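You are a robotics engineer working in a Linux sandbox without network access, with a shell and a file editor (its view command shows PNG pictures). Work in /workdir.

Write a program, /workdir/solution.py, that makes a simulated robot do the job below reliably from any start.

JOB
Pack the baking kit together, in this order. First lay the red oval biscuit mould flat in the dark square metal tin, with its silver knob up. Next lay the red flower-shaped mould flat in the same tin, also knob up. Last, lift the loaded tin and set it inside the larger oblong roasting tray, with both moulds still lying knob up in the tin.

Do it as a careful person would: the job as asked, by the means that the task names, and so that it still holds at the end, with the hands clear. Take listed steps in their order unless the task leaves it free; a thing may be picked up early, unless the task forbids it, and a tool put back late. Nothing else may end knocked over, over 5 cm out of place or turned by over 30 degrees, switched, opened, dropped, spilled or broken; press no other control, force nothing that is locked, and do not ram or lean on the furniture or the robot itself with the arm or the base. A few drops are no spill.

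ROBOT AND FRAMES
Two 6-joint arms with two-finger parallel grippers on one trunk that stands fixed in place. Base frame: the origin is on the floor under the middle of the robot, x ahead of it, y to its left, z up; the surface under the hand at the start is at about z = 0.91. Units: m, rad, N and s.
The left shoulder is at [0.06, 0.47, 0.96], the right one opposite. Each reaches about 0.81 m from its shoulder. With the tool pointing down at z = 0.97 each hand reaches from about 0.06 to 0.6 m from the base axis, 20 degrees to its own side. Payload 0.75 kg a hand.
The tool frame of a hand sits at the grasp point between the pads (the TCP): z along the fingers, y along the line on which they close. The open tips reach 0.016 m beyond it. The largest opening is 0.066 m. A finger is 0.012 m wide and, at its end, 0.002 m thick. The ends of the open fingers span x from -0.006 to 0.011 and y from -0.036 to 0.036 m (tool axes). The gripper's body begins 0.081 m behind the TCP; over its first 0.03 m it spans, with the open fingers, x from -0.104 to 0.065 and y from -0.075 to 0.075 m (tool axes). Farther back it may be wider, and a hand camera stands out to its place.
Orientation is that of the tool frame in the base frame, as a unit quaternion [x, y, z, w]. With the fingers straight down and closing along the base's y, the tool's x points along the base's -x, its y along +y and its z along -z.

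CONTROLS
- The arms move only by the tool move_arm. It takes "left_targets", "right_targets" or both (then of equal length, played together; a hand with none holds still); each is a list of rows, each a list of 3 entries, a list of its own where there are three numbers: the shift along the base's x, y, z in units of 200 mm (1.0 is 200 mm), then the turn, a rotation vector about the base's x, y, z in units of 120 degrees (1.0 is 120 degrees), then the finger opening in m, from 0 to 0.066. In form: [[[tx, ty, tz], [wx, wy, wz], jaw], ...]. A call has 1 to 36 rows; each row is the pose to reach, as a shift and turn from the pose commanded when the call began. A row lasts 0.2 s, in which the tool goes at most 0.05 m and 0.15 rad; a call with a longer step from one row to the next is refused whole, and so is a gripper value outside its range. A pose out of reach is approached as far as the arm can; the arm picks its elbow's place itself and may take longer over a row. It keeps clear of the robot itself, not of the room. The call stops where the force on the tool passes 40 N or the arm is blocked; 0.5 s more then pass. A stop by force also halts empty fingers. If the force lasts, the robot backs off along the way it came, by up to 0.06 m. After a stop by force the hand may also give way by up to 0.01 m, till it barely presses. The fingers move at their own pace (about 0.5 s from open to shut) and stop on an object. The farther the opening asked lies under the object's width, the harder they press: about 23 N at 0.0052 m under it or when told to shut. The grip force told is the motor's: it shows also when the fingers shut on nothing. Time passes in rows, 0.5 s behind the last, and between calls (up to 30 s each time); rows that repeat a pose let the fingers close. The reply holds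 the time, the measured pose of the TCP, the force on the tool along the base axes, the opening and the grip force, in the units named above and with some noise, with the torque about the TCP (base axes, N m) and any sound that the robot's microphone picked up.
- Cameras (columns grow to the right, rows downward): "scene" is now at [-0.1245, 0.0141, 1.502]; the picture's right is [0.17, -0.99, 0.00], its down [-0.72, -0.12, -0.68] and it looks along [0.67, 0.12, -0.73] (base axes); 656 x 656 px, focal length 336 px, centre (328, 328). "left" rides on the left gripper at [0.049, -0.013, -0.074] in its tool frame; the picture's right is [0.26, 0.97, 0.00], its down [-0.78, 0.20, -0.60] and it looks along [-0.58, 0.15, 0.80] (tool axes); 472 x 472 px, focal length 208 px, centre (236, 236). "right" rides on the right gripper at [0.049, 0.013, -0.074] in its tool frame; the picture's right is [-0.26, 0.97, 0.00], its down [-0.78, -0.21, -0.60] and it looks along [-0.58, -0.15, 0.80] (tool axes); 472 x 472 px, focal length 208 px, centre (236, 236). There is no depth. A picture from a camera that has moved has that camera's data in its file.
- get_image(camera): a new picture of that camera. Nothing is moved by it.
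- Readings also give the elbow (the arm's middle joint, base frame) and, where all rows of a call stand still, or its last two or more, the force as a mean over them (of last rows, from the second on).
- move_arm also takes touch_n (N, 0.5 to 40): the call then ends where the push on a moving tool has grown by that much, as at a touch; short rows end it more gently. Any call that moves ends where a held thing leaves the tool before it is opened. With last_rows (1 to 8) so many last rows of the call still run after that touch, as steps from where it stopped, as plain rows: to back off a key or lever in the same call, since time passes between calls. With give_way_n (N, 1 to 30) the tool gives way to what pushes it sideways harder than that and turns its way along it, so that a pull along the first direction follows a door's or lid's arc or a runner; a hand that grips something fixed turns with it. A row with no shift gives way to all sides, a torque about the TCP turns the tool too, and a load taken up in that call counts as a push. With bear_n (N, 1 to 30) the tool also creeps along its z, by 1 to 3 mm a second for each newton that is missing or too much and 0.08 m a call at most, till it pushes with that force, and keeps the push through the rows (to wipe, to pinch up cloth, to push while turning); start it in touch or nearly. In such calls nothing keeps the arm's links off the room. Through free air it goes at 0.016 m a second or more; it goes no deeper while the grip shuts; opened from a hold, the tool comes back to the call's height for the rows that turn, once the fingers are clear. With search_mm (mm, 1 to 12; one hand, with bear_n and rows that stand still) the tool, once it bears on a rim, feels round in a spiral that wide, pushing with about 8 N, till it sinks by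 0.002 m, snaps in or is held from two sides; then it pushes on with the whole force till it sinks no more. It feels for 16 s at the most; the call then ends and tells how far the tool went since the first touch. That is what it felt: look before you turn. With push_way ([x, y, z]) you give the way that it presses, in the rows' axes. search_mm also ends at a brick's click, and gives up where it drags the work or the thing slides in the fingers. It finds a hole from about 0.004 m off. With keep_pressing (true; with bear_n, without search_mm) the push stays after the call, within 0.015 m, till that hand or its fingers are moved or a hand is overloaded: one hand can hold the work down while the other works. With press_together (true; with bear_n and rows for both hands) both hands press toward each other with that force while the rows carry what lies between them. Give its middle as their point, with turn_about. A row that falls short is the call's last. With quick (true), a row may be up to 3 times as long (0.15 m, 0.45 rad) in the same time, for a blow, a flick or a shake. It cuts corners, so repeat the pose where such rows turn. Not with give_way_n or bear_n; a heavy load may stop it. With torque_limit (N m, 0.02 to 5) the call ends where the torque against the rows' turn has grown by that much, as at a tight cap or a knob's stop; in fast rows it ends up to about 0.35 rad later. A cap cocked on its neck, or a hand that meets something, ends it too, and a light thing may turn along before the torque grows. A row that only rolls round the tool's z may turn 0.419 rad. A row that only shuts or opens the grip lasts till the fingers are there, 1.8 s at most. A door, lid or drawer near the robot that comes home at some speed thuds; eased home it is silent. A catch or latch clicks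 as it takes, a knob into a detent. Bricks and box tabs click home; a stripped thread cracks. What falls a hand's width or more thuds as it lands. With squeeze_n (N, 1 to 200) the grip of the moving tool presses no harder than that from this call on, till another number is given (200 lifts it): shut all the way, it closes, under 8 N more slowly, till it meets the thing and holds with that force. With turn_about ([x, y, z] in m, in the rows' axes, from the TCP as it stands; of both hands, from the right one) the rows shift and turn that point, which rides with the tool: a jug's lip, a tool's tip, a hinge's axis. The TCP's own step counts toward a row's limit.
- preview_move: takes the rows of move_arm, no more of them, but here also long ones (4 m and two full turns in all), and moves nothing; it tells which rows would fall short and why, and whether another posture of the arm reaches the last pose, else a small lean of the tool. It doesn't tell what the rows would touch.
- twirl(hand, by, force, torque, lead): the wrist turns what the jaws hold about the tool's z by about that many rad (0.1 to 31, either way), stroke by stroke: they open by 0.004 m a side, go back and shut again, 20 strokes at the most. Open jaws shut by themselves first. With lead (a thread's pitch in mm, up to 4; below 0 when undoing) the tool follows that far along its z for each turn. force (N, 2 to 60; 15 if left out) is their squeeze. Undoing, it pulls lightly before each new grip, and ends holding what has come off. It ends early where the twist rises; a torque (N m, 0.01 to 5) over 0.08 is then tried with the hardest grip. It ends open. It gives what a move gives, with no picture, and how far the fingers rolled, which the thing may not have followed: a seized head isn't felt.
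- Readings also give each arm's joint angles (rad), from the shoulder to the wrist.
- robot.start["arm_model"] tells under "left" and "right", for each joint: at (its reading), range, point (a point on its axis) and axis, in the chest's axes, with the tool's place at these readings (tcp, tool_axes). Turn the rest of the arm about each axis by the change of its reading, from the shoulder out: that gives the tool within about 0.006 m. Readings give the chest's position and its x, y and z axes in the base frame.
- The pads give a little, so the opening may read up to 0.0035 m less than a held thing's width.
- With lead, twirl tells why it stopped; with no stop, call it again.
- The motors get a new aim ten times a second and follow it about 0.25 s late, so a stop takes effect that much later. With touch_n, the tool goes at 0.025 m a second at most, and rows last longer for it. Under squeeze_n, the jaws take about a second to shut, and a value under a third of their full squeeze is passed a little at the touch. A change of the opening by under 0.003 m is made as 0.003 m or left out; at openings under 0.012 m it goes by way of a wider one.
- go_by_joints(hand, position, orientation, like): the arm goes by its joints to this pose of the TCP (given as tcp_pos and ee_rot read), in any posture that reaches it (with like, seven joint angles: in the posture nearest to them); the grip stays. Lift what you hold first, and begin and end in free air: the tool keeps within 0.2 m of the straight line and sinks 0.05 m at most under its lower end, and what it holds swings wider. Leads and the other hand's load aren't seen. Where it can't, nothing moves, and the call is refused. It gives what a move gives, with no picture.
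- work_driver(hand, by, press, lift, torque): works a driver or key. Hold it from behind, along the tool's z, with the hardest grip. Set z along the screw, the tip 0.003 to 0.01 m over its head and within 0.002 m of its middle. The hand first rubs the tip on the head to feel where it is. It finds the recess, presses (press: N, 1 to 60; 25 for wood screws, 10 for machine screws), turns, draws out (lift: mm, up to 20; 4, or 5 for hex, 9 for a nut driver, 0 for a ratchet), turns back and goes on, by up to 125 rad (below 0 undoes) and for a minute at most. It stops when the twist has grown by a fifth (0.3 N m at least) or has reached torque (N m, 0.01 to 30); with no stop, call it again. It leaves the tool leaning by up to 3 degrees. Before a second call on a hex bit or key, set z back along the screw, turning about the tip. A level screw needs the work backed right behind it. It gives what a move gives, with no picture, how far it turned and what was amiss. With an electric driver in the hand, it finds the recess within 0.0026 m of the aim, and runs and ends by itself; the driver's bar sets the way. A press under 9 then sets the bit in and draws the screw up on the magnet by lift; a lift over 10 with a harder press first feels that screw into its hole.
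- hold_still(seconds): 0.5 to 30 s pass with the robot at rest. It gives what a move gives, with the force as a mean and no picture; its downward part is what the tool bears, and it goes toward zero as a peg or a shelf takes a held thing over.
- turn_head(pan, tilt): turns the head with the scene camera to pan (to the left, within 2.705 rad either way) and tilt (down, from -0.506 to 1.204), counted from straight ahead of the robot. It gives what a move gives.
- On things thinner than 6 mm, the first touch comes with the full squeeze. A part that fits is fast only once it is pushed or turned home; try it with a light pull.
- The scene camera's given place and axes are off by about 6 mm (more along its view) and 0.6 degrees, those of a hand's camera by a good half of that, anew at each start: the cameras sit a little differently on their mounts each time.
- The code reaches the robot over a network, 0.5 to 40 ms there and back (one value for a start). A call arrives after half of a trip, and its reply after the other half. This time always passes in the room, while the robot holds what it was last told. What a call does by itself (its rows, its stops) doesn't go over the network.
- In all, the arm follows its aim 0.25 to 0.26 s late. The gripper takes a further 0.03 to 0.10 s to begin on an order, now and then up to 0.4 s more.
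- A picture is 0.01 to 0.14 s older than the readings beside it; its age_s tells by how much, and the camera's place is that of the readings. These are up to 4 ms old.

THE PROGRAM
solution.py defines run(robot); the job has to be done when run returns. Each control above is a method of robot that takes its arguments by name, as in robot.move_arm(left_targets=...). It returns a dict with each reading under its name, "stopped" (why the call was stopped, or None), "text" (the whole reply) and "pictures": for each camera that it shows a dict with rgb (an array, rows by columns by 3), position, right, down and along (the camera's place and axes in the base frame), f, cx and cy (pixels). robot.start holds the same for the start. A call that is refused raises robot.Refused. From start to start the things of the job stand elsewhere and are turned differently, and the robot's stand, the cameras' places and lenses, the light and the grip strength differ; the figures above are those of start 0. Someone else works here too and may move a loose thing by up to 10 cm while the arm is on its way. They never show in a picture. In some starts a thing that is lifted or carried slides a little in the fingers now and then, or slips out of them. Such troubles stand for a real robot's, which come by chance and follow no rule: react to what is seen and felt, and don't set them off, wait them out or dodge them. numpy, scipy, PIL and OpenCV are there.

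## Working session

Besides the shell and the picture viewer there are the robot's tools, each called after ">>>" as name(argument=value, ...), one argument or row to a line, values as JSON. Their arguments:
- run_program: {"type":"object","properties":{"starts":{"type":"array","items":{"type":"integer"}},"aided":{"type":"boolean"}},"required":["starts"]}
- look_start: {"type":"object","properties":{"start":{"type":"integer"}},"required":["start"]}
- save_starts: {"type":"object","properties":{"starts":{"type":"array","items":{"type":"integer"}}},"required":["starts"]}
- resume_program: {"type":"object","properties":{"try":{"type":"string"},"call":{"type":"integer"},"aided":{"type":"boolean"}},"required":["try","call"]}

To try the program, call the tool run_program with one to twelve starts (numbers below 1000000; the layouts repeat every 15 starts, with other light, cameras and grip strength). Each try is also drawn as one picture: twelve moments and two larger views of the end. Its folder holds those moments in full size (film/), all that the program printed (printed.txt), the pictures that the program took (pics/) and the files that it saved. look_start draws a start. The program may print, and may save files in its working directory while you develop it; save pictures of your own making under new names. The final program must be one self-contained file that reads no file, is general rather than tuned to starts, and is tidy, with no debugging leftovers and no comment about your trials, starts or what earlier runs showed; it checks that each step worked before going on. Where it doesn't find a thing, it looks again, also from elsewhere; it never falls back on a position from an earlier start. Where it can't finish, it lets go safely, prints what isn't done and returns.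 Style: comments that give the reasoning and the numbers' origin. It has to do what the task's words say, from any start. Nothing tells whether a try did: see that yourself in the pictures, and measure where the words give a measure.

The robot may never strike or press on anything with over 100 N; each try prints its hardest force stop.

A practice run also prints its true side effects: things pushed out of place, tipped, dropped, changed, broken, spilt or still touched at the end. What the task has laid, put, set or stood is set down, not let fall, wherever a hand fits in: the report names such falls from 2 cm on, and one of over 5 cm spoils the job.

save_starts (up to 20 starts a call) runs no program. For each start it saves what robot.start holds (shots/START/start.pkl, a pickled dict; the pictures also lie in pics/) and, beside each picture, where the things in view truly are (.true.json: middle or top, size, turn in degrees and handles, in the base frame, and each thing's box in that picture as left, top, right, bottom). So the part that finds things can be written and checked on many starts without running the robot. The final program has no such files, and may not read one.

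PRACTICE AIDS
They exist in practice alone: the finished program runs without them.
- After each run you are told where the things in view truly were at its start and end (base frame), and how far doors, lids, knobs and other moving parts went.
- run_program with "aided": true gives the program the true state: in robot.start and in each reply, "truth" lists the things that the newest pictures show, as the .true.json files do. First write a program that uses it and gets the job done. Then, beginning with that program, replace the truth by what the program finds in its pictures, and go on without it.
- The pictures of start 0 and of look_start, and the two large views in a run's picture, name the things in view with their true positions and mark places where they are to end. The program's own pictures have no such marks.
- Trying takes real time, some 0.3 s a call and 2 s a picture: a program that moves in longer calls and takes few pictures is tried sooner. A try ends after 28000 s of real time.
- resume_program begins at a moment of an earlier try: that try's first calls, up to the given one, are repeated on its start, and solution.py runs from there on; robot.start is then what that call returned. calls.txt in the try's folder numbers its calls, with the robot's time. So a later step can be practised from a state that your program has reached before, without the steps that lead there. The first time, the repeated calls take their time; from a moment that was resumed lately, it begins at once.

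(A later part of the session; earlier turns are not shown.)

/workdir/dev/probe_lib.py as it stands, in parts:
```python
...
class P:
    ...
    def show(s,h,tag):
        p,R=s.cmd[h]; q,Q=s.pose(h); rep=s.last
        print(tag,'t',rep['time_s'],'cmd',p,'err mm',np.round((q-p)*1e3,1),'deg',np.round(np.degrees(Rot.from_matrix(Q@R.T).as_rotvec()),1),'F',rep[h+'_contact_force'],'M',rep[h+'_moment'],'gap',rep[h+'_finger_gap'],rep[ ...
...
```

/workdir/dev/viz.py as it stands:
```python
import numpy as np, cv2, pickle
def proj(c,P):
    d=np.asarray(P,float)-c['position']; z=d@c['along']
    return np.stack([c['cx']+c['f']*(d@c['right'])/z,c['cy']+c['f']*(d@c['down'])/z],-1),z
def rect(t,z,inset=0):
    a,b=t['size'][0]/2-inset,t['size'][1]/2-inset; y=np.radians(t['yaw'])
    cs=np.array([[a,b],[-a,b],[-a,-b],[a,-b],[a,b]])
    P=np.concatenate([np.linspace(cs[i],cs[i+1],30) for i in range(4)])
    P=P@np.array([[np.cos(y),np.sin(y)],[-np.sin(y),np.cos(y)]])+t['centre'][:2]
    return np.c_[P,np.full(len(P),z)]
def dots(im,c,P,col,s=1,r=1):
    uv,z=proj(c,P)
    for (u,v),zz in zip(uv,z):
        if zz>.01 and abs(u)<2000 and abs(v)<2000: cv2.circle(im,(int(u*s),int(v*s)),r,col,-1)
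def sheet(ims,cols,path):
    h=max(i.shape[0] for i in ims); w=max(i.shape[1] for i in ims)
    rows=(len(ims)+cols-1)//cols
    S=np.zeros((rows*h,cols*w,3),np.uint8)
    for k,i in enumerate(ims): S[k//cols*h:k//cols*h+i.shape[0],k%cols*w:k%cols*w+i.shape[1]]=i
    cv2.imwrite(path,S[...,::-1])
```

View /tmp/a.png

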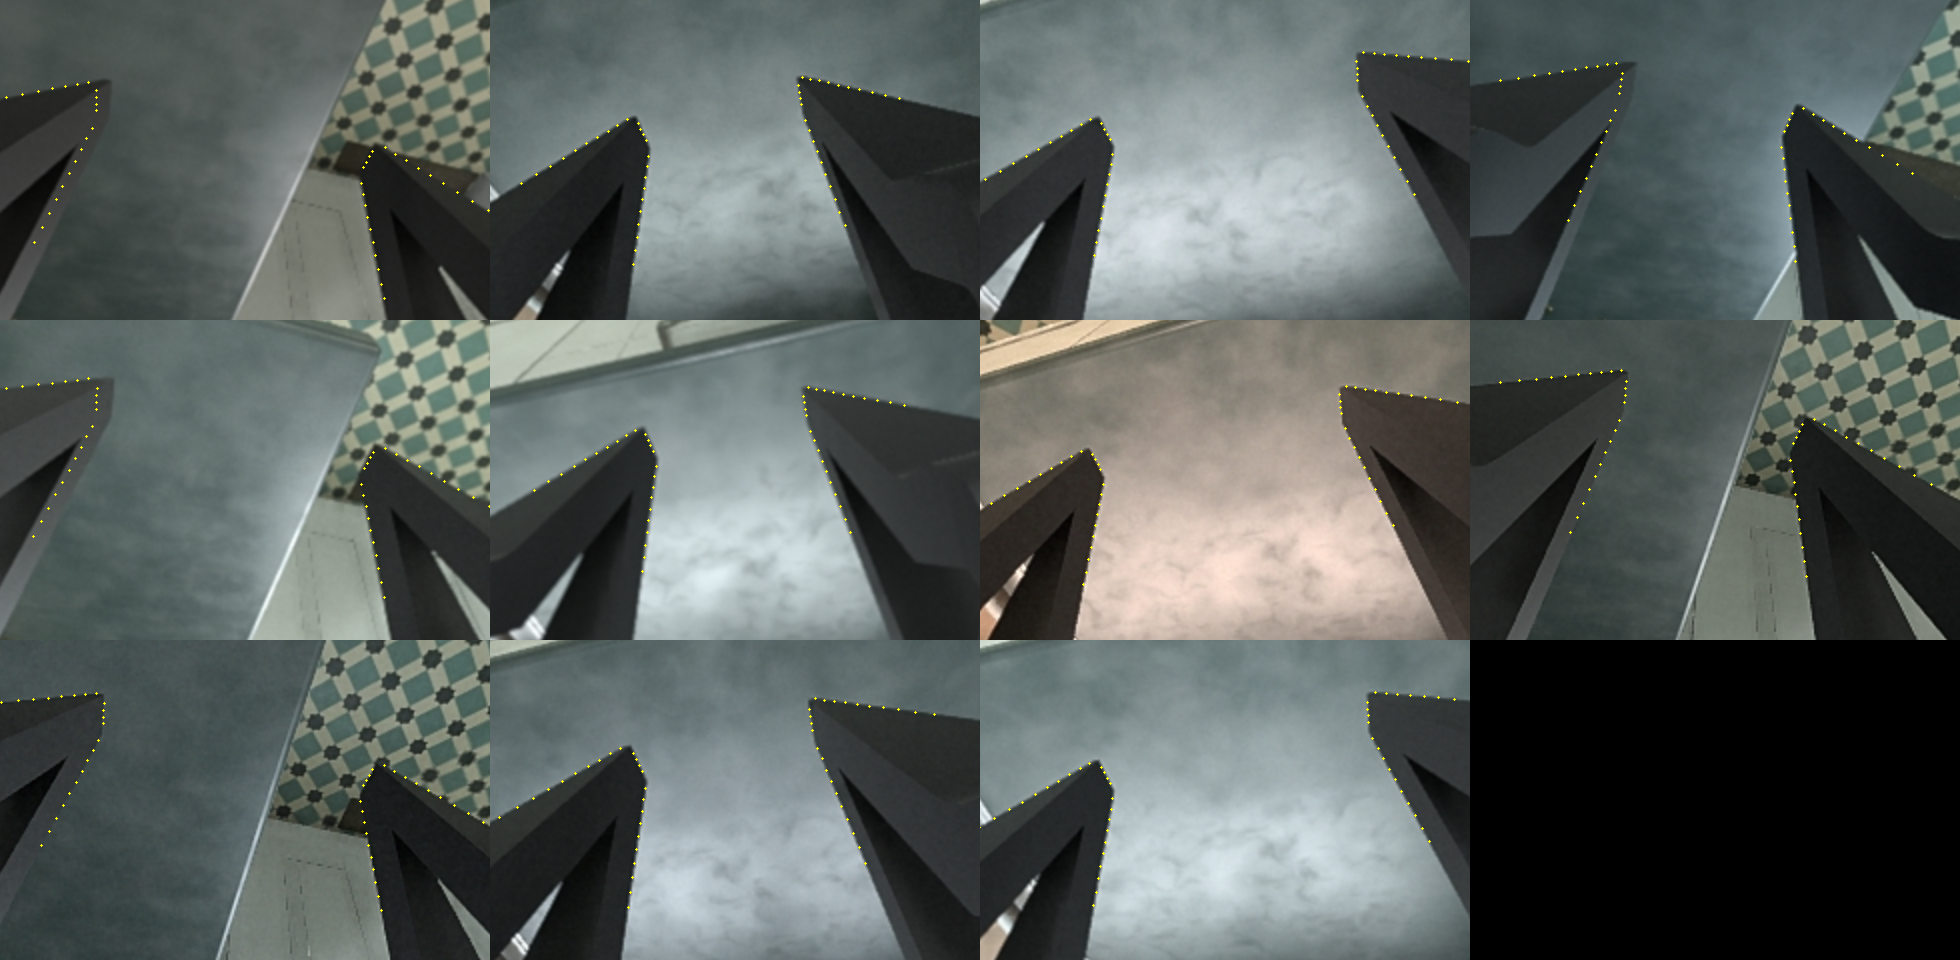

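```bash
cd /workdir; cat > dev/p1_head.py <<'E'
"""Pack the baking kit: oval mould, then flower mould, into the tin; then the tin into the tray.

The scene camera finds the things to about a centimetre. Before every grasp and every
set-down a hand camera measures them again, relative to the fingers, which cancels the errors
of the arm's readings and shows whether someone has moved them. After every step the hands
withdraw and a new survey decides what is to be done next, so a slip is simply made good.

Poses are 4 x 4 matrices in the base frame. A thing's own frame lies in the middle of its
underside, with z up. Units: m, rad, N.
"""
from collections import namedtuple

import cv2
import numpy as np
from scipy.optimize import least_squares
from scipy.spatial.transform import Rotation

# ---------------------------------------------------------------------------------------------
# The things. Sizes are those of the kit itself; no position is assumed.
# ---------------------------------------------------------------------------------------------
COUNTER = 0.91                                   # height of the work surface (task statement)
Pan = namedtuple("Pan", "name half height")      # half: half the outer length and width
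TIN = Pan("tin", (0.100, 0.100), 0.040)
TRAY = Pan("tray", (0.160, 0.120), 0.050)
WALL, FLOOR, CORNER = 0.003, 0.004, 0.018        # both pans: wall, floor, corner radius
OVAL, FLOWER = "oval mould", "flower mould"
MOULD_RADIUS = 0.035                             # either plate fits into this circle
PLATE, KNOB_TOP, KNOB_RADIUS = 0.012, 0.030, 0.008

# ---------------------------------------------------------------------------------------------
# Geometry
# ---------------------------------------------------------------------------------------------
UP = np.array([0.0, 0.0, 1.0])


def turn(vector):
    return Rotation.from_rotvec(vector).as_matrix()


def turn_between(a, b):
    """Rotation vector, in base axes, that takes pose a's orientation to pose b's."""
    return Rotation.from_matrix(b[:3, :3] @ a[:3, :3].T).as_rotvec()


def pose(position, axes=np.eye(3)):
    matrix = np.eye(4)
    matrix[:3, :3], matrix[:3, 3] = axes, position
    return matrix


def flat(xy, yaw=0.0, z=COUNTER):
    return pose([xy[0], xy[1], z], turn(yaw * UP))


def shifted(frame, by):
    return pose(frame[:3, 3] + by, frame[:3, :3])


def turned(frame, vector, pivot):
    axes = turn(vector)
    return pose(pivot - axes @ pivot, axes) @ frame


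def to_base(frame, points):
    return np.asarray(points) @ frame[:3, :3].T + frame[:3, 3]


def to_local(frame, points):
    return (np.asarray(points) - frame[:3, 3]) @ frame[:3, :3]


def yaw_of(frame):
    return np.arctan2(frame[1, 0] - frame[0, 1], frame[0, 0] + frame[1, 1])


def tilt_of(frame):
    return np.arccos(np.clip(frame[2, 2], -1, 1))


def apart(a, b):
    """Horizontal distance between two poses."""
    return np.linalg.norm(a[:2, 3] - b[:2, 3])


def wrap(angle, period=2 * np.pi):
    return (angle + period / 2) % period - period / 2


def unit(vectors):
    return vectors / (np.linalg.norm(vectors, axis=-1, keepdims=True) + 1e-12)


def outside(pan, frame, points):
    """How far points lie outside a pan's walls, seen along its z; negative within."""
    over = np.abs(to_local(frame, points)[..., :2]) - pan.half
    return np.linalg.norm(np.maximum(over, 0), axis=-1) + np.minimum(over.max(-1), 0)


def walls(pan, count):
    """Points along the straight part of each wall's foot, their outward normals and wall index."""
    points, normals = [], []
    for k in range(4):
        normal = turn(k * np.pi / 2 * UP)[:, 0]
        run = np.linspace(-1, 1, count)[:, None] * (pan.half[1 - k % 2] - CORNER)
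        points.append(normal * pan.half[k % 2] + run * np.cross(UP, normal))
        normals.append(np.tile(normal, (count, 1)))
    return np.concatenate(points), np.concatenate(normals), np.repeat(np.arange(4), count)


def box(xs, ys, zs):
    return np.array([[x, y, z] for x in xs for y in ys for z in zs], float)


E
cat > dev/p2_vision.py <<'E'
# ---------------------------------------------------------------------------------------------
# Pictures
# ---------------------------------------------------------------------------------------------
class View:
    """A picture with its camera's pose, and a mask of what the robot's own parts hide."""

    def __init__(self, picture, camera=None):
        axes = np.column_stack([picture[k] for k in ("right", "down", "along")])
        self.camera = pose(picture["position"], axes) if camera is None else camera
        self.eye = self.camera[:3, 3]
        self.f, self.centre = picture["f"], np.array([picture["cx"], picture["cy"]])
        self.rgb = np.asarray(picture["rgb"], np.float32)
        # Steps in a logarithm don't depend on exposure or colour cast. Green is stressed since
        # the counter is greener than the pans and fingers even where it is just as dark.
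        self.tone = cv2.GaussianBlur(np.log(self.rgb + 8) @ np.float32([-0.3, 1.6, -0.3]), (0, 0), 0.8)
        self.free = np.ones(self.tone.shape, np.float32)

    def project(self, points):
        local = to_local(self.camera, points)
        return self.centre + self.f * local[..., :2] / np.maximum(local[..., 2:], 0.004)

    def rays(self, pixels):
        xy = (pixels - self.centre) / self.f
        return unit(np.concatenate([xy, np.ones_like(xy[..., :1])], -1) @ self.camera[:3, :3].T)

    def on_level(self, pixels, z):
        rays = self.rays(pixels)
        return self.eye + rays * (z - self.eye[2]) / np.minimum(rays[..., 2:], -1e-3)

    def hide(self, solid, margin):
        """Mask the convex hull of some points, widened by `margin` pixels."""
        hull = cv2.convexHull(np.clip(self.project(solid), -9999, 9999).astype(np.int32))
        cv2.fillConvexPoly(self.free, hull, 0)
        cv2.polylines(self.free, [hull], True, 0, 2 * margin)


def sample(image, pixels):
    """Bilinear look-up, zero off the picture. Pixel centres lie at half-integers."""
    grid = np.clip(pixels - 0.5, -9, 9999).astype(np.float32).reshape(len(pixels), -1, 2)
    return cv2.remap(image, grid, None, cv2.INTER_LINEAR).reshape(pixels.shape[:-1])


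# ---------------------------------------------------------------------------------------------
# Fitting known outlines (pans, fingers) to the edges in pictures
# ---------------------------------------------------------------------------------------------
# Edge points in a thing's frame. Seen along `tangent`, the brighter side is on the right.
Edges = namedtuple("Edges", "point tangent weight side")
Fit = namedtuple("Fit", "pose score support")    # support: per side, NaN if it is out of sight
CLEAR_STEP = 0.15                                # a step in tone several times the grain


def edge_pixels(view, points, tangents):
    """Where edge points appear, and the picture direction towards their brighter side."""
    pixels = view.project(points)
    way = unit(view.project(points + 0.001 * tangents) - pixels)
    return pixels, np.stack([-way[..., 1], way[..., 0]], -1)


def edge_steps(view, tone, pixels, normals, reach):
    """The step in tone across each edge point, saturating at 1, and whether it is in sight."""
    bright, dark = pixels + reach * normals, pixels - reach * normals
    seen = sample(view.free, bright) * sample(view.free, dark) > 0.99
    return np.tanh((sample(tone, bright) - sample(tone, dark)) / CLEAR_STEP) * seen, seen


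def snap(sights, guess, pivot, spread, offset, reaches):
    """Pull an outline on to the strongest edges near it (robust Gauss-Newton steps).

    `offset` is a shift and a turn about `pivot` from the guess. `spread` is its expected size,
    which holds the directions that the picture leaves open.
    """
    for reach in reaches:
        frame = shifted(turned(guess, offset[3:], pivot), offset[:3])
        rows, gaps, weights = [], [], []
        for view, edges in sights:
            points = to_base(frame, edges.point)
            pixels, normals = edge_pixels(view, points, edges.tangent @ frame[:3, :3].T)
            run = np.arange(-reach, reach + 0.1, 0.2)
            line, across = pixels[:, None] + run[:, None] * normals[:, None], normals[:, None]
            rise = sample(view.tone, line + across) - sample(view.tone, line - across)
            rise *= sample(view.free, line + across) * sample(view.free, line - across) > 0.99
            best = np.argmax(rise * (1 - 0.3 * (run / (reach + 2)) ** 2), 1)
            slope = np.stack([((view.project(points + 1e-5 * axis) - pixels) * normals).sum(1) / 1e-5
                              for axis in np.eye(3)], 1)
            rows.append(np.hstack([slope, np.cross(points - pivot - offset[:3], slope)]))
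            gaps.append(run[best])
            weights.append(edges.weight * np.clip(rise.max(1) / CLEAR_STEP, 0, 1) ** 2
                           * (best > 0) * (best < len(run) - 1) * (sample(view.free, pixels) > 0.99))
        rows, gaps, weights = map(np.concatenate, (rows, gaps, weights))
        step = np.zeros(6)
        for _ in range(3):
            # Neighbouring points err together, so each counts only as a 2 px measurement.
            weight = weights / (1 + ((gaps - rows @ step) / (0.35 * reach)) ** 2) / 2 ** 2
            step = np.linalg.solve(rows.T @ (rows * weight[:, None]) + np.diag(spread ** -2.0),
                                   rows.T @ (weight * gaps) - offset / spread ** 2)
        offset = offset + step
    return offset


def fit_edges(sights, guess, spread, pivot, reach):
    """The pose near `guess` whose outline agrees best with the pictures.

    `sights` pairs views with the edges that they should show. Many poses drawn from `spread`
    are rated coarsely (to `reach` pixels), and the best few are refined.
    """
    spread = np.asarray(spread, float)
    offsets = np.random.default_rng(0).normal(0, spread, (2500, 6))
    turns, rating = turn(offsets[:, 3:]).transpose(0, 2, 1), 0
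    for view, edges in sights:
        points = (to_base(guess, edges.point) - pivot) @ turns + pivot + offsets[:, None, :3]
        pixels, normals = edge_pixels(view, points, edges.tangent @ guess[:3, :3].T @ turns)
        blurred = cv2.GaussianBlur(view.tone, (0, 0), reach / 3)
        rating = rating + edge_steps(view, blurred, pixels, normals, 0.6 * reach)[0] @ edges.weight
    fits = []
    for offset in [np.zeros(6), *offsets[np.argsort(-rating)[:12]]]:
        offset = snap(sights, guess, pivot, spread, offset, np.geomspace(reach, 2, 5))
        frame = shifted(turned(guess, offset[3:], pivot), offset[:3])
        steps, seen = np.hstack([
            edge_steps(view, view.tone, *edge_pixels(view, to_base(frame, edges.point),
                                                     edges.tangent @ frame[:3, :3].T), 1.5)
            for view, edges in sights])
        weight = np.concatenate([edges.weight for _, edges in sights])
        side = np.concatenate([edges.side for _, edges in sights])
        found, shown = np.bincount(side, steps * weight), np.bincount(side, seen * weight)
        fit = Fit(frame, found.sum() / max(shown.sum(), 1), found / np.where(shown >= 4, shown, np.nan))
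        fits.append((found.sum() - 0.5 * np.sum((offset / spread) ** 2), fit))
    return max(fits, key=lambda rated: rated[0])[1]


def pan_edges(pan, frame, view):
    """Each wall shows as a dark band between its rim and its foot.

    One border of the band is the pan's silhouette. The other lies against the pan's own floor,
    is fainter and vanishes when the wall is seen edge on, so it counts for less.
    """
    foot, normal, side = walls(pan, 24)
    facing = ((to_local(frame, view.eye) - foot) * normal).sum(1, keepdims=True) > 0
    rim = foot + pan.height * UP
    # The foot is rounded: its outline lies about 3 mm up outside, and 7 mm up inside.
    silhouette = np.where(facing, foot + 0.003 * UP, rim)
    inner = np.where(facing, rim, foot - WALL * normal + 0.007 * UP)
    tangent = np.cross(UP, normal)
    pixels, across = edge_pixels(view, to_base(frame, silhouette), tangent @ frame[:3, :3].T)
    band = ((pixels - view.project(to_base(frame, inner))) * across).sum(1)
    weight = np.where(facing[:, 0], 0.5, 0.15) * np.clip(band / 2 - 1, 0, 1)
    return Edges(np.vstack([silhouette, inner]), np.vstack([tangent, -tangent]),
                 np.r_[np.ones(len(foot)), weight], np.r_[side, side])


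def fit_pan(view, pan, guess, spread, pivot=None, reach=4):
    pivot = guess[:3, 3] if pivot is None else pivot
    return fit_edges([(view, pan_edges(pan, guess, view))], guess, spread, pivot, reach)


def scan_for_pan(view, pan, count=4):
    """The likeliest poses of a pan that stands level anywhere before the robot.

    The picture is redrawn from above, at the height of the rim and of the foot, for every 3
    degrees of yaw. Walls then run along rows and columns, where box filters add up their edges.
    """
    cell, middle = 0.004, np.array([0.45, 0.0])
    axis = np.arange(-0.8, 0.8, cell)            # covers all that the arms can reach
    grid = np.stack(np.meshgrid(axis, axis, [0.0], indexing="ij"), -1)[:, :, 0]
    period = np.pi / 2 if pan.half[0] == pan.half[1] else np.pi
    peaks = []
    for yaw in np.arange(0, period, np.radians(3)):
        frame = flat(middle, yaw)
        ground, eye = to_base(frame, grid), to_local(frame, view.eye)
        maps = [view.project(ground + z * UP) for z in (0.003, pan.height)]
        tones = [np.where(sample(view.free, m) > 0.99, sample(view.tone, m), np.nan) for m in maps]
        sides = []
        for k in (0, 1):
            foot, rim = (np.nan_to_num(np.tanh((np.roll(t, -1, k) - np.roll(t, 1, k)) / CLEAR_STEP))
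                         for t in tones)
            length = 2 * round((pan.half[1 - k] - CORNER) / cell) + 1
            for sign in (1, -1):
                step = sign * np.where(sign * (eye[k] - grid[..., k]) > 0, foot, rim)
                step = cv2.blur(step, (1, length) if k else (length, 1))
                step = cv2.dilate(step, np.ones((3, 3)))       # a cell's play for camera error
                sides.append(np.roll(step, -sign * round(pan.half[k] / cell), k))
        rating = (np.mean(sides, 0) + 0.5 * np.min(sides, 0)) * on_counter(ground)
        rating = cv2.blur(rating, (3, 3))
        for _ in range(2):
            i, j = np.unravel_index(np.argmax(rating), rating.shape)
            peaks.append((rating[i, j], flat(ground[i, j], yaw)))
            cv2.circle(rating, (int(j), int(i)), 6, 0, -1)
    found = []
    for _, frame in sorted(peaks, key=lambda peak: -peak[0]):
        if all(apart(frame, other) > 0.02 or abs(wrap(yaw_of(frame) - yaw_of(other), period)) > 0.2
               for other in found):
            found.append(frame)
    return found[:count]


def on_counter(points):
    """The strip before the robot's plate that the arms (0.81 m long) could work on."""
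    return (points[..., 0] > 0.18) & (points[..., 0] < 0.82) & (np.abs(points[..., 1]) < 0.68)


# One finger in the tool frame, y counted from its pad. The outline near the tip was
# triangulated from hand pictures at several openings; it agrees with the stated finger sizes.
FINGER_OUTLINE = np.array([[0.0142, 0.0144, -0.014], [0.0085, 0.0004, 0.016],
                           [-0.0016, 0.0001, 0.016], [-0.0121, 0.0030, -0.014]])
FINGER = np.vstack([FINGER_OUTLINE, box((-0.028, 0.021), (0.004, 0.046), (-0.042, -0.07))])
TIP = np.array([0.0035, 0.0, 0.016])             # middle of the edge on which the fingers meet


def finger(points, gap, sign):
    return (points + [0, gap / 2, 0]) * [1, sign, 1]


def finger_edges(gap):
    points, tangents, sides = [], [], []
    for sign in (1, -1):
        corners = finger(FINGER_OUTLINE, gap, sign)
        for a, b, count in zip(corners, corners[1:], (12, 6, 12)):
            points.append(np.linspace(a, b, count + 2)[1:-1])
            tangents.append(np.tile(sign * unit(b - a), (count, 1)))
            sides.append(np.full(count, len(sides)))
    sides = np.concatenate(sides)
    return Edges(np.vstack(points), np.vstack(tangents), np.ones(len(sides)), sides)


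E
cat > dev/load.py <<'E'
import sys,glob,pickle,json,time; sys.path.insert(0,'/workdir/dev')
from viz import sheet
np.set_printoptions(precision=3,suppress=True,linewidth=220)
NAMES={'brownie tray':'tin','roasting tray':'tray','oval biscuit mould':'oval mould','flower biscuit mould':'flower mould'}
def upd(T,things):
    for t in things or []:
        if t['name'] in NAMES:
            p=t.get('centre') or t.get('top')
            T[NAMES[t['name']]]=flat(p,np.radians(t['yaw']),p[2]-(t['size'][2]/2 if 'centre' in t else .004))
def shots(pattern):
    for f in sorted(glob.glob(pattern)):
        T={};last=None
        for tag,rep in pickle.load(open(f,'rb')):
            upd(T,rep.get('truth'))
            if 'left_tcp_pos' in rep: last=rep
            for c,p in rep['pictures'].items(): yield f.split('/')[1],tag,c,p,last,dict(T)
def toolpose(rep,h): return pose(rep[h+'_tcp_pos'],Rotation.from_quat(rep[h+'_ee_rot']).as_matrix())
def draw(im,view,P,col,s=1):
    for u,v in view.project(P):
        if 0<=u<im.shape[1]/s and 0<=v<im.shape[0]/s: cv2.circle(im,(int(u*s),int(v*s)),1,col,-1)
E
cat > dev/t1.py <<'E'
exec(open('dev/p1_head.py').read()+open('dev/p2_vision.py').read()+open('dev/load.py').read())
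ims=[];mount={}
S=list(shots('runs/003_*/log.pkl'))
for run,tag,c,p,last,T in S:
    if c=='scene' and tag!='start':
        v=View(p)
        for pan in (TIN,TRAY):
            t=time.time(); fits=[fit_pan(v,pan,g,[.006,.006,1e-4,1e-4,1e-4,.04]) for g in scan_for_pan(v,pan,2)]
            f=fits[0]; print(run,pan.name,(f.pose[:2,3]-T[pan.name][:2,3])*1e3,round(np.degrees(wrap(yaw_of(f.pose)-yaw_of(T[pan.name]),np.pi/2)),1),f.support,np.round([f.score for f in fits],2),round(time.time()-t,1))
for run in sorted({s[0] for s in S}):
  for h in ('right','left'):
    sights=[]
    for r,tag,c,p,last,T in S:
        if r==run and c==h and last[h+'_finger_gap']>.03:
            v=View(p); v=View(p,np.linalg.inv(toolpose(last,h))@v.camera); sights.append((v,finger_edges(last[h+'_finger_gap'])))
    o=[]
    for ss in (sights[:1],sights[1:2],sights[:2],sights):
        f=fit_edges(ss,np.eye(4),[.004]*3+[.005]*3,v.eye,6); o.append(f'{np.round(f.pose[:3,3]*1e3,1)} {np.nanmin(f.support):.2f}')
    print(run,h,*o); mount[run,h]=f.pose
pickle.dump(mount,open('dev/mount.pkl','wb'))
E
python3 dev/t1.py
```

```text
003_start1 tin [ 16.285 -14.536] 0.3 [-0.506  0.978  0.99   0.899] [0.65 0.75] 1.0
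003_start1 tray [13.71  -5.789] -0.1 [0.952 0.834 0.86  0.54 ] [0.8  0.82] 1.8
003_start1 tin [ 16.326 -14.373] 0.4 [-0.467  0.976  0.99   0.898] [0.66 0.75] 1.0
003_start1 tray [13.174 -5.825] -0.0 [0.95  0.863 0.868 0.554] [0.81 0.83] 1.8
003_start11 tin [ 5.826 -0.855] 0.1 [0.995 0.911 0.947 0.989] [0.96 0.83] 1.0
003_start11 tray [ -0.884 -11.288] 0.3 [ 0.949  0.89  -0.248  0.777] [0.61 0.63] 1.7
003_start11 tin [ 5.966 -0.829] 0.2 [0.997 0.912 0.953 0.989] [0.96 0.84] 0.8
003_start11 tray [ -0.867 -11.121] 0.4 [ 0.964  0.907 -0.235  0.784] [0.63 0.66] 1.8
003_start13 tin [0.814 0.784] 0.4 [0.909 0.931 0.99  0.981] [0.95 0.9 ] 1.0
003_start13 tray [2.318 1.696] -0.3 [0.981 0.829 0.991 0.779] [0.89 0.49] 1.8
003_start13 tin [ 0.193 -0.691] -0.7 [0.998 0.939 0.97  0.988] [0.97 0.92] 1.0
003_start13 tray [2.511 1.213] -0.1 [0.978 0.812 0.989 0.785] [0.88 0.85] 1.8
003_start2 tin [8.5   3.497] 0.8 [0.979 0.979 0.914 0.982] [0.96 0.97] 1.0
003_start2 tray [1.934 5.805] 1.5 [0.865 0.883 0.861 0.969] [0.89 0.9 ] 1.8
003_start2 tin [8.461 3.606] 0.8 [0.979 0.988 0.912 0.988] [0.97 0.97] 0.9
003_start2 tray [1.647 6.069] 1.3 [0.849 0.89  0.872 0.97 ] [0.89 0.9 ] 1.6
003_start3 tin [-9.588 -6.112] 0.5 [0.58  0.908 0.951 0.989] [0.86 0.87] 0.9
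003_start3 tray [-13.789 -12.614] 2.0 [0.841 0.606 0.907 0.713] [0.78 0.46] 1.8
003_start3 tin [-9.619 -6.231] 0.5 [0.595 0.915 0.957 0.989] [0.87 0.9 ] 1.0
003_start3 tray [-13.508 -12.947] 1.9 [0.856 0.632 0.9   0.696] [0.78 0.44] 1.9
003_start5 tin [5.385 3.959] -0.6 [0.989 0.991 0.934 0.998] [0.98 0.98] 1.1
003_start5 tray [-12.428  11.718] 0.3 [0.788 0.721 0.962 0.676] [0.78 0.56] 1.8
003_start5 tin [5.424 3.907] -0.7 [0.989 0.991 0.934 0.998] [0.98 0.98] 1.0
003_start5 tray [-44.433  12.011] -0.6 [0.669 0.035 0.94  0.799] [0.56 0.78] 2.0
003_start8 tin [8.501 7.931] 0.8 [0.988 0.994 0.937 0.996] [0.98 0.98] 1.0
003_start8 tray [ 8.353 12.073] 0.3 [0.432 0.975 0.779 0.941] [0.78 0.57] 1.6
003_start9 tin [-11.16    2.257] 0.0 [0.93  0.943 0.984 0.825] [0.92 0.81] 0.9
003_start9 tray [-12.238  -6.782] -1.1 [0.937 0.89  0.496 0.759] [0.79 0.72] 1.7
003_start9 tin [-11.262   1.922] 0.0 [0.934 0.945 0.975 0.826] [0.92 0.79] 1.0
003_start9 tray [-11.785  -5.982] -0.7 [0.976 0.884 0.497 0.776] [0.8  0.72] 1.6
003_start1 right [-1.9 -3.   1.2] 0.98 [-1.9 -3.1  1. ] 1.00 [-1.9 -3.1  1.1] 0.99 [-2.1 -3.2  1.5] 0.69
003_start1 left [-6.5  2.  -0.7] 0.33 [-6.6  1.8  0.1] 0.48 [-6.5  1.9 -0.4] 0.40 [-6.6  1.9  0.1] 0.48
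003_start11 right [-0.5  3.8 -0.1] 0.11 [-2.7  1.   6.1] 1.00 [-3.   1.   6.5] 0.54 [-2.9  1.1  6.9] 0.58
003_start11 left [ 1.4  1.2 -2.6] 0.20 [ 1.7  1.4 -2. ] 0.59 [ 1.6  1.4 -2.4] 0.52 [ 1.5  1.4 -2.4] 0.53
003_start13 right [ 4.4  1.8 -1.5] 0.55 [ 4.4  1.8 -1.3] 1.00 [ 4.4  1.8 -1.5] 0.78 [ 4.4  1.8 -1.2] 0.48
003_start13 left [ 1.5 -2.6 -2.6] -0.03 [-0.7  0.7  3.7] 0.67 [ 1.5 -2.5 -3.4] 0.09 [-0.8  0.2  4. ] 0.47
003_start2 right [-1.6 -1.4  4.3] 0.41 [-1.8 -1.4  3.7] 1.00 [-1.7 -1.4  4. ] 0.69 [-1.7 -1.4  4.3] 0.51
003_start2 left [-3.   1.1  3.6] 0.45 [-2.9  1.2  3.9] 0.74 [-3.   1.2  3.8] 0.70 [-3.   1.2  3.9] 0.61
003_start3 right [-4.2 -0.5  1.9] 0.27 [-6.4 -3.2  8.1] 1.00 [-4.3 -0.5  1.9] 0.26 [-4.7 -1.   2.7] 0.26
003_start3 left [ 2.5  8.2 -5.4] 0.00 [1.5 2.5 1.6] 0.73 [ 3.9 -0.6 -5.4] 0.07 [1.6 2.5 1.6] 0.40
003_start5 right [-0.5 -1.5  0. ] 0.30 [-0.4 -1.5  0. ] 1.00 [-0.4 -1.5  0. ] 0.66 [-0.5 -1.5  0.2] 0.43
003_start5 left [1.9 0.6 0.4] 0.07 [ 4.6 -1.7 -3.8] 0.82 [ 4.6 -1.8 -3.9] 0.37 [ 4.5 -1.7 -3.8] 0.29
003_start8 right [  6.4   2.8 -11.5] 0.07 [ 4.3 -0.1 -5.1] 1.00 [ 4.2 -0.2 -5.2] 0.49 [ 4.2 -0.3 -5.1] 0.66
003_start8 left [-1.3 -0.9  0.5] 0.67 [-1.3 -0.7  0.4] 0.85 [-1.3 -0.8  0.4] 0.76 [-1.3 -0.8  0.5] 0.77
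003_start9 right [-2.   2.3  2. ] 0.02 [-1.9  2.6  2.1] 1.00 [-1.9  2.5  2. ] 0.52 [-1.9  2.7  2.5] 0.40
003_start9 left [-0.4  4.2 -1.2] 0.52 [-0.3  4.1 -1.1] 0.69 [-0.4  4.1 -1.1] 0.75 [-0.3  4.2 -1.2] 0.65
```

```bash
cd /workdir; cat > dev/t2.py <<'E'
exec(open('dev/p1_head.py').read()+open('dev/p2_vision.py').read()+open('dev/load.py').read())
ims=[];done=set()
S=list(shots('runs/003_*/log.pkl'))
for run,tag,c,p,last,T in S:
    if c=='scene' and tag!='start' and run not in done:
        done.add(run)
        v=View(p); im=cv2.resize((255*(p['rgb']/255)**.7).astype(np.uint8),None,fx=3,fy=3,interpolation=cv2.INTER_CUBIC)
        for pan in (TIN,TRAY):
            fits=[fit_pan(v,pan,g,[.012,.012,.012,.02,.02,.04]) for g in scan_for_pan(v,pan,3)]
            f=max(fits,key=lambda f:f.score); print(run,pan.name,np.round((f.pose[:3,3]-T[pan.name][:3,3])*1e3,1),np.round(np.degrees(f.pose[:2,2]),1),round(np.degrees(wrap(yaw_of(f.pose)-yaw_of(T[pan.name]),np.pi/2)),1),f.support,np.round([f.score for f in fits],2))
            e=pan_edges(pan,f.pose,v); draw(im,v,to_base(f.pose,e.point[:96:2]),(255,255,0),3); draw(im,v,to_base(f.pose,e.point[96::2]),(0,255,255),3)
        u=(v.project((T['tin'][:3,3]+T['tray'][:3,3])/2)*3).astype(int)
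        ims.append(im[u[1]-190:u[1]+190,u[0]-490:u[0]+450])
sheet([ims[i] for i in (0,1,4,5)],2,'/tmp/a.png')
E
python3 dev/t2.py
```

```text
003_start1 tin [ 8.9 -8.9 10.9] [-0.5  0.2] 0.1 [0.463 0.996 0.99  0.933] [0.87 0.75 0.73]
003_start1 tray [11.2 -6.5  3. ] [-0.7 -0.1] -0.0 [0.972 0.922 0.889 0.546] [0.84 0.84 0.82]
003_start11 tin [ 15.2  -6.  -12.1] [0.2 0.1] 0.2 [0.999 0.948 0.969 0.995] [0.98 0.96 0.92]
003_start11 tray [  9.7  -3.  -14. ] [-0.2  0.1] 0.3 [0.968 0.937 0.924 0.714] [0.88 0.89 0.76]
003_start13 tin [ 2.5 -0.1 -2.7] [ 0.3 -0.5] 0.5 [0.927 0.926 0.994 0.981] [0.96 0.92 0.96]
003_start13 tray [ 6.2  3.1 -5.3] [-0.4 -0.1] -0.4 [0.932 0.856 0.992 0.769] [0.88 0.5  0.51]
003_start2 tin [14.1  0.1 -6.6] [0.1 0.1] 0.7 [0.982 0.978 0.924 0.991] [0.97 0.97 0.92]
003_start2 tray [ 3.   6.4 -1.5] [-0.2  0.2] 1.3 [0.9   0.873 0.859 0.962] [0.89 0.9  0.87]
003_start3 tin [ -1.1 -10.9 -12.6] [ 0.4 -0.2] -0.1 [0.797 0.934 0.969 0.989] [0.93 0.92 0.93]
003_start3 tray [  2.6 -11.8 -17.4] [-0.6 -0.1] 0.0 [0.802 0.966 0.946 0.954] [0.92 0.57 0.9 ]
003_start5 tin [5.4 4.1 0.1] [-0.1 -0.4] -0.5 [0.989 0.979 0.939 0.999] [0.97 0.97 0.96]
003_start5 tray [-15.5  11.1   4.4] [ 0.5 -0.4] 0.0 [0.934 0.719 0.963 0.672] [0.81 0.8  0.81]
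003_start8 tin [7.  9.  1.6] [ 0.1 -0.5] 1.0 [0.988 0.984 0.943 0.995] [0.97 0.98 0.95]
003_start8 tray [10.  12.2 -1.1] [-0.9 -0.2] 0.2 [0.453 0.968 0.91  0.923] [0.82 0.57 0.49]
003_start9 tin [-7.9  1.1 -8. ] [1.1 0.4] -3.8 [0.988 0.98  0.985 0.597] [0.89 0.89 0.89]
003_start9 tray [  2.3   3.9 -15.7] [-0.5  0.5] -0.5 [0.985 0.931 0.948 0.75 ] [0.9  0.89 0.56]
```

View /tmp/a.png

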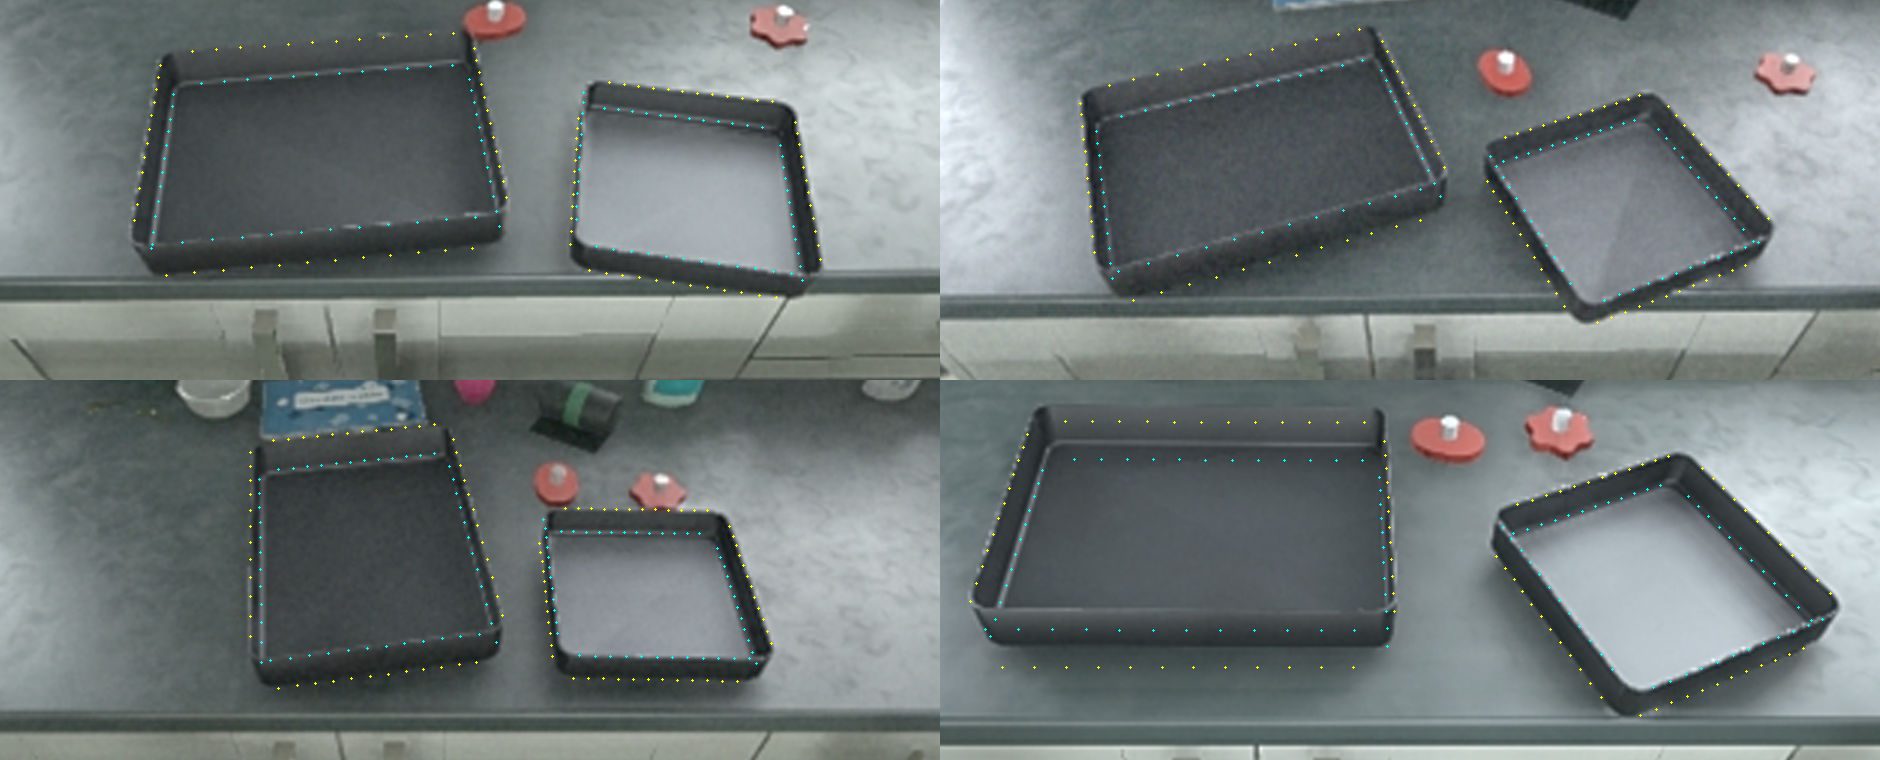

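```bash
cd /workdir; python3 - <<'E'
s=open('dev/p2_vision.py').read()
s=s.replace("""        self.tone = cv2.GaussianBlur(np.log(self.rgb + 8) @ np.float32([-0.3, 1.6, -0.3]), (0, 0), 0.8)
""","""        # Taking off a blurred copy removes soft shadows and leaves the sharp edges.
        tone = np.log(self.rgb + 8) @ np.float32([-0.3, 1.6, -0.3])
        self.tone = cv2.GaussianBlur(tone, (0, 0), 0.8) - cv2.GaussianBlur(tone, (0, 0), 4)
""").replace("CLEAR_STEP = 0.15 ","CLEAR_STEP = 0.12 ")
s=s.replace("foot + 0.003 * UP, rim)","foot + FZ * UP - FI * normal, rim)").replace("foot - WALL * normal + 0.007 * UP","foot - (WALL + FI) * normal + GZ * UP")
s=s.replace("def pan_edges","FZ, FI, GZ = 0.003, 0.005, 0.009\ndef pan_edges")
open('dev/p2_vision.py','w').write(s)
E
cat > dev/t3.py <<'E'
exec(open('dev/p1_head.py').read()+open('dev/p2_vision.py').read()+open('dev/load.py').read())
ims=[];mount=pickle.load(open('dev/mount.pkl','rb'))
for run,tag,c,p,last,T in shots('runs/003_*/log.pkl'):
    if 'tray' in tag:
        tp=toolpose(last,c); v=View(p); v=View(p,tp@np.linalg.inv(mount[run,c])@np.linalg.inv(tp)@v.camera)
        for s in (1,-1): v.hide(to_base(tp,finger(FINGER,last[c+'_finger_gap'],s)),4)
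        pan=TIN if 'brownie' in tag else TRAY
        g=T[pan.name]; f=fit_pan(v,pan,g,[.008,.008,.006,.04,.04,.04],tp[:3,3],10)
        im=(255*(p['rgb']/255)**.7).astype(np.uint8); im[v.free<.5]//=2
        e=pan_edges(pan,f.pose,v); draw(im,v,to_base(f.pose,e.point[:96:2]),(255,255,0)); draw(im,v,to_base(f.pose,e.point[96::2]),(0,255,255))
        true_tool=g@np.linalg.inv(f.pose)@tp
        print(run,c,pan.name,np.round((true_tool[:3,3]-tp[:3,3])*1e3,1),np.round(np.degrees(tp[:3,:3].T@turn_between(tp,true_tool)),1),f.support)
        ims.append(im[:330])
sheet(ims[:16],4,'/tmp/a.png')
E
python3 dev/t3.py
```

```text
003_start1 left tray [-4.7 -2.6  2.6] [-0.7 -1.4 -1.1] [0.829 0.762 0.846 0.624]
003_start1 left tray [-15.4   5.7   8.8] [-0.7 -1.1 -1.9] [  nan 0.214 0.634 0.693]
003_start1 right tin [-5.4  4.2  5.8] [-2.4 -1.5  0.7] [0.865 0.891 0.634 0.715]
003_start1 right tray [-7.5  2.7  3.3] [-1.1 -1.9  0.9] [0.724 0.887 0.88  0.332]
003_start11 left tray [-6.6 -2.4  4.3] [ 2.  -1.3 -0. ] [0.881 0.768 0.871 0.754]
003_start11 left tray [-5.3 -0.7  3.7] [ 1.3 -1.6 -1.6] [  nan 0.759 0.314 0.607]
003_start11 right tin [2.2 0.6 1.7] [-1.9  1.5  0. ] [ 0.997  0.84   0.656 -0.578]
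003_start11 right tray [ 1.9 -4.6  1.6] [-1.8  1.2  0.4] [0.741 0.589 0.902 0.701]
003_start13 left tray [-7.2 -4.2  4.7] [ 2.6 -2.4  0.1] [0.789 0.818 0.837 0.693]
003_start13 left tray [-6.8 -3.3  3.8] [ 1.7 -3.  -1.2] [  nan 0.868 0.566 0.541]
003_start13 right tin [ 3.3 -7.   2.8] [ 5.3  1.3 -3.4] [0.811 0.857 0.632 0.651]
003_start13 right tray [ 5.1  1.5 -2.5] [ 4.5  2.5 -4.5] [0.587 0.755 0.57  0.524]
003_start2 left tray [-2.4 -1.5  4.3] [ 1.6 -0.9  1.3] [0.9   0.741 0.225 0.696]
003_start2 left tray [-1.9 -0.8  4.5] [ 1.2 -0.9 -0.3] [  nan 0.784 0.222 0.628]
003_start2 right tin [-4.2 -1.9  4.6] [-0.5  1.8 -2.7] [0.881 0.787 0.729 0.837]
003_start2 right tray [-0.2 -1.5 -5.7] [ 0.1  1.3 -1.9] [  nan 0.961 0.555 0.56 ]
003_start3 left tray [-1.9  2.4  2. ] [-0.7  0.2  1.5] [0.714 0.842 0.627 0.784]
003_start3 left tray [ 3.9 -2.5 -2.6] [-0.6  0.   1.5] [  nan 0.435 0.511   nan]
003_start3 right tin [-1.  -9.6  8. ] [3.1 1.4 0.5] [0.799 0.907 0.42  0.658]
003_start3 right tray [ 0.  -9.4 -1.5] [ 2.2  2.1 -0. ] [0.858 0.876 0.231 0.63 ]
003_start5 left tray [-4.5  2.4  1.5] [-0.   0.6  0.2] [0.609 0.668 0.783 0.76 ]
003_start5 left tray [ 1.7  0.1 -2.7] [-0.3  0.5  0.1] [0.705 0.547   nan   nan]
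003_start5 right tin [6.3 0.1 3.6] [-0.   1.8 -1.6] [0.686 0.669 0.997 0.782]
003_start5 right tray [-0.6 -5.1 -0.2] [-0.1 -0.2 -1.9] [0.897 0.266 0.744 0.809]
003_start9 left tray [-2.2 -0.5  1.9] [-1.5 -0.7 -0.7] [0.89  0.596 0.755 0.81 ]
003_start9 left tray [0.9 1.7 0.2] [-0.7 -0.9 -0.1] [0.347 0.276   nan   nan]
003_start9 right tin [ 1.9 -4.6  3.5] [ 2.2 -0.3 -2.9] [0.678 0.873 0.91  0.607]
003_start9 right tray [-0.4 -7.6  1.5] [ 1.7 -0.8 -3.2] [0.7   0.606 0.749 0.799]
```

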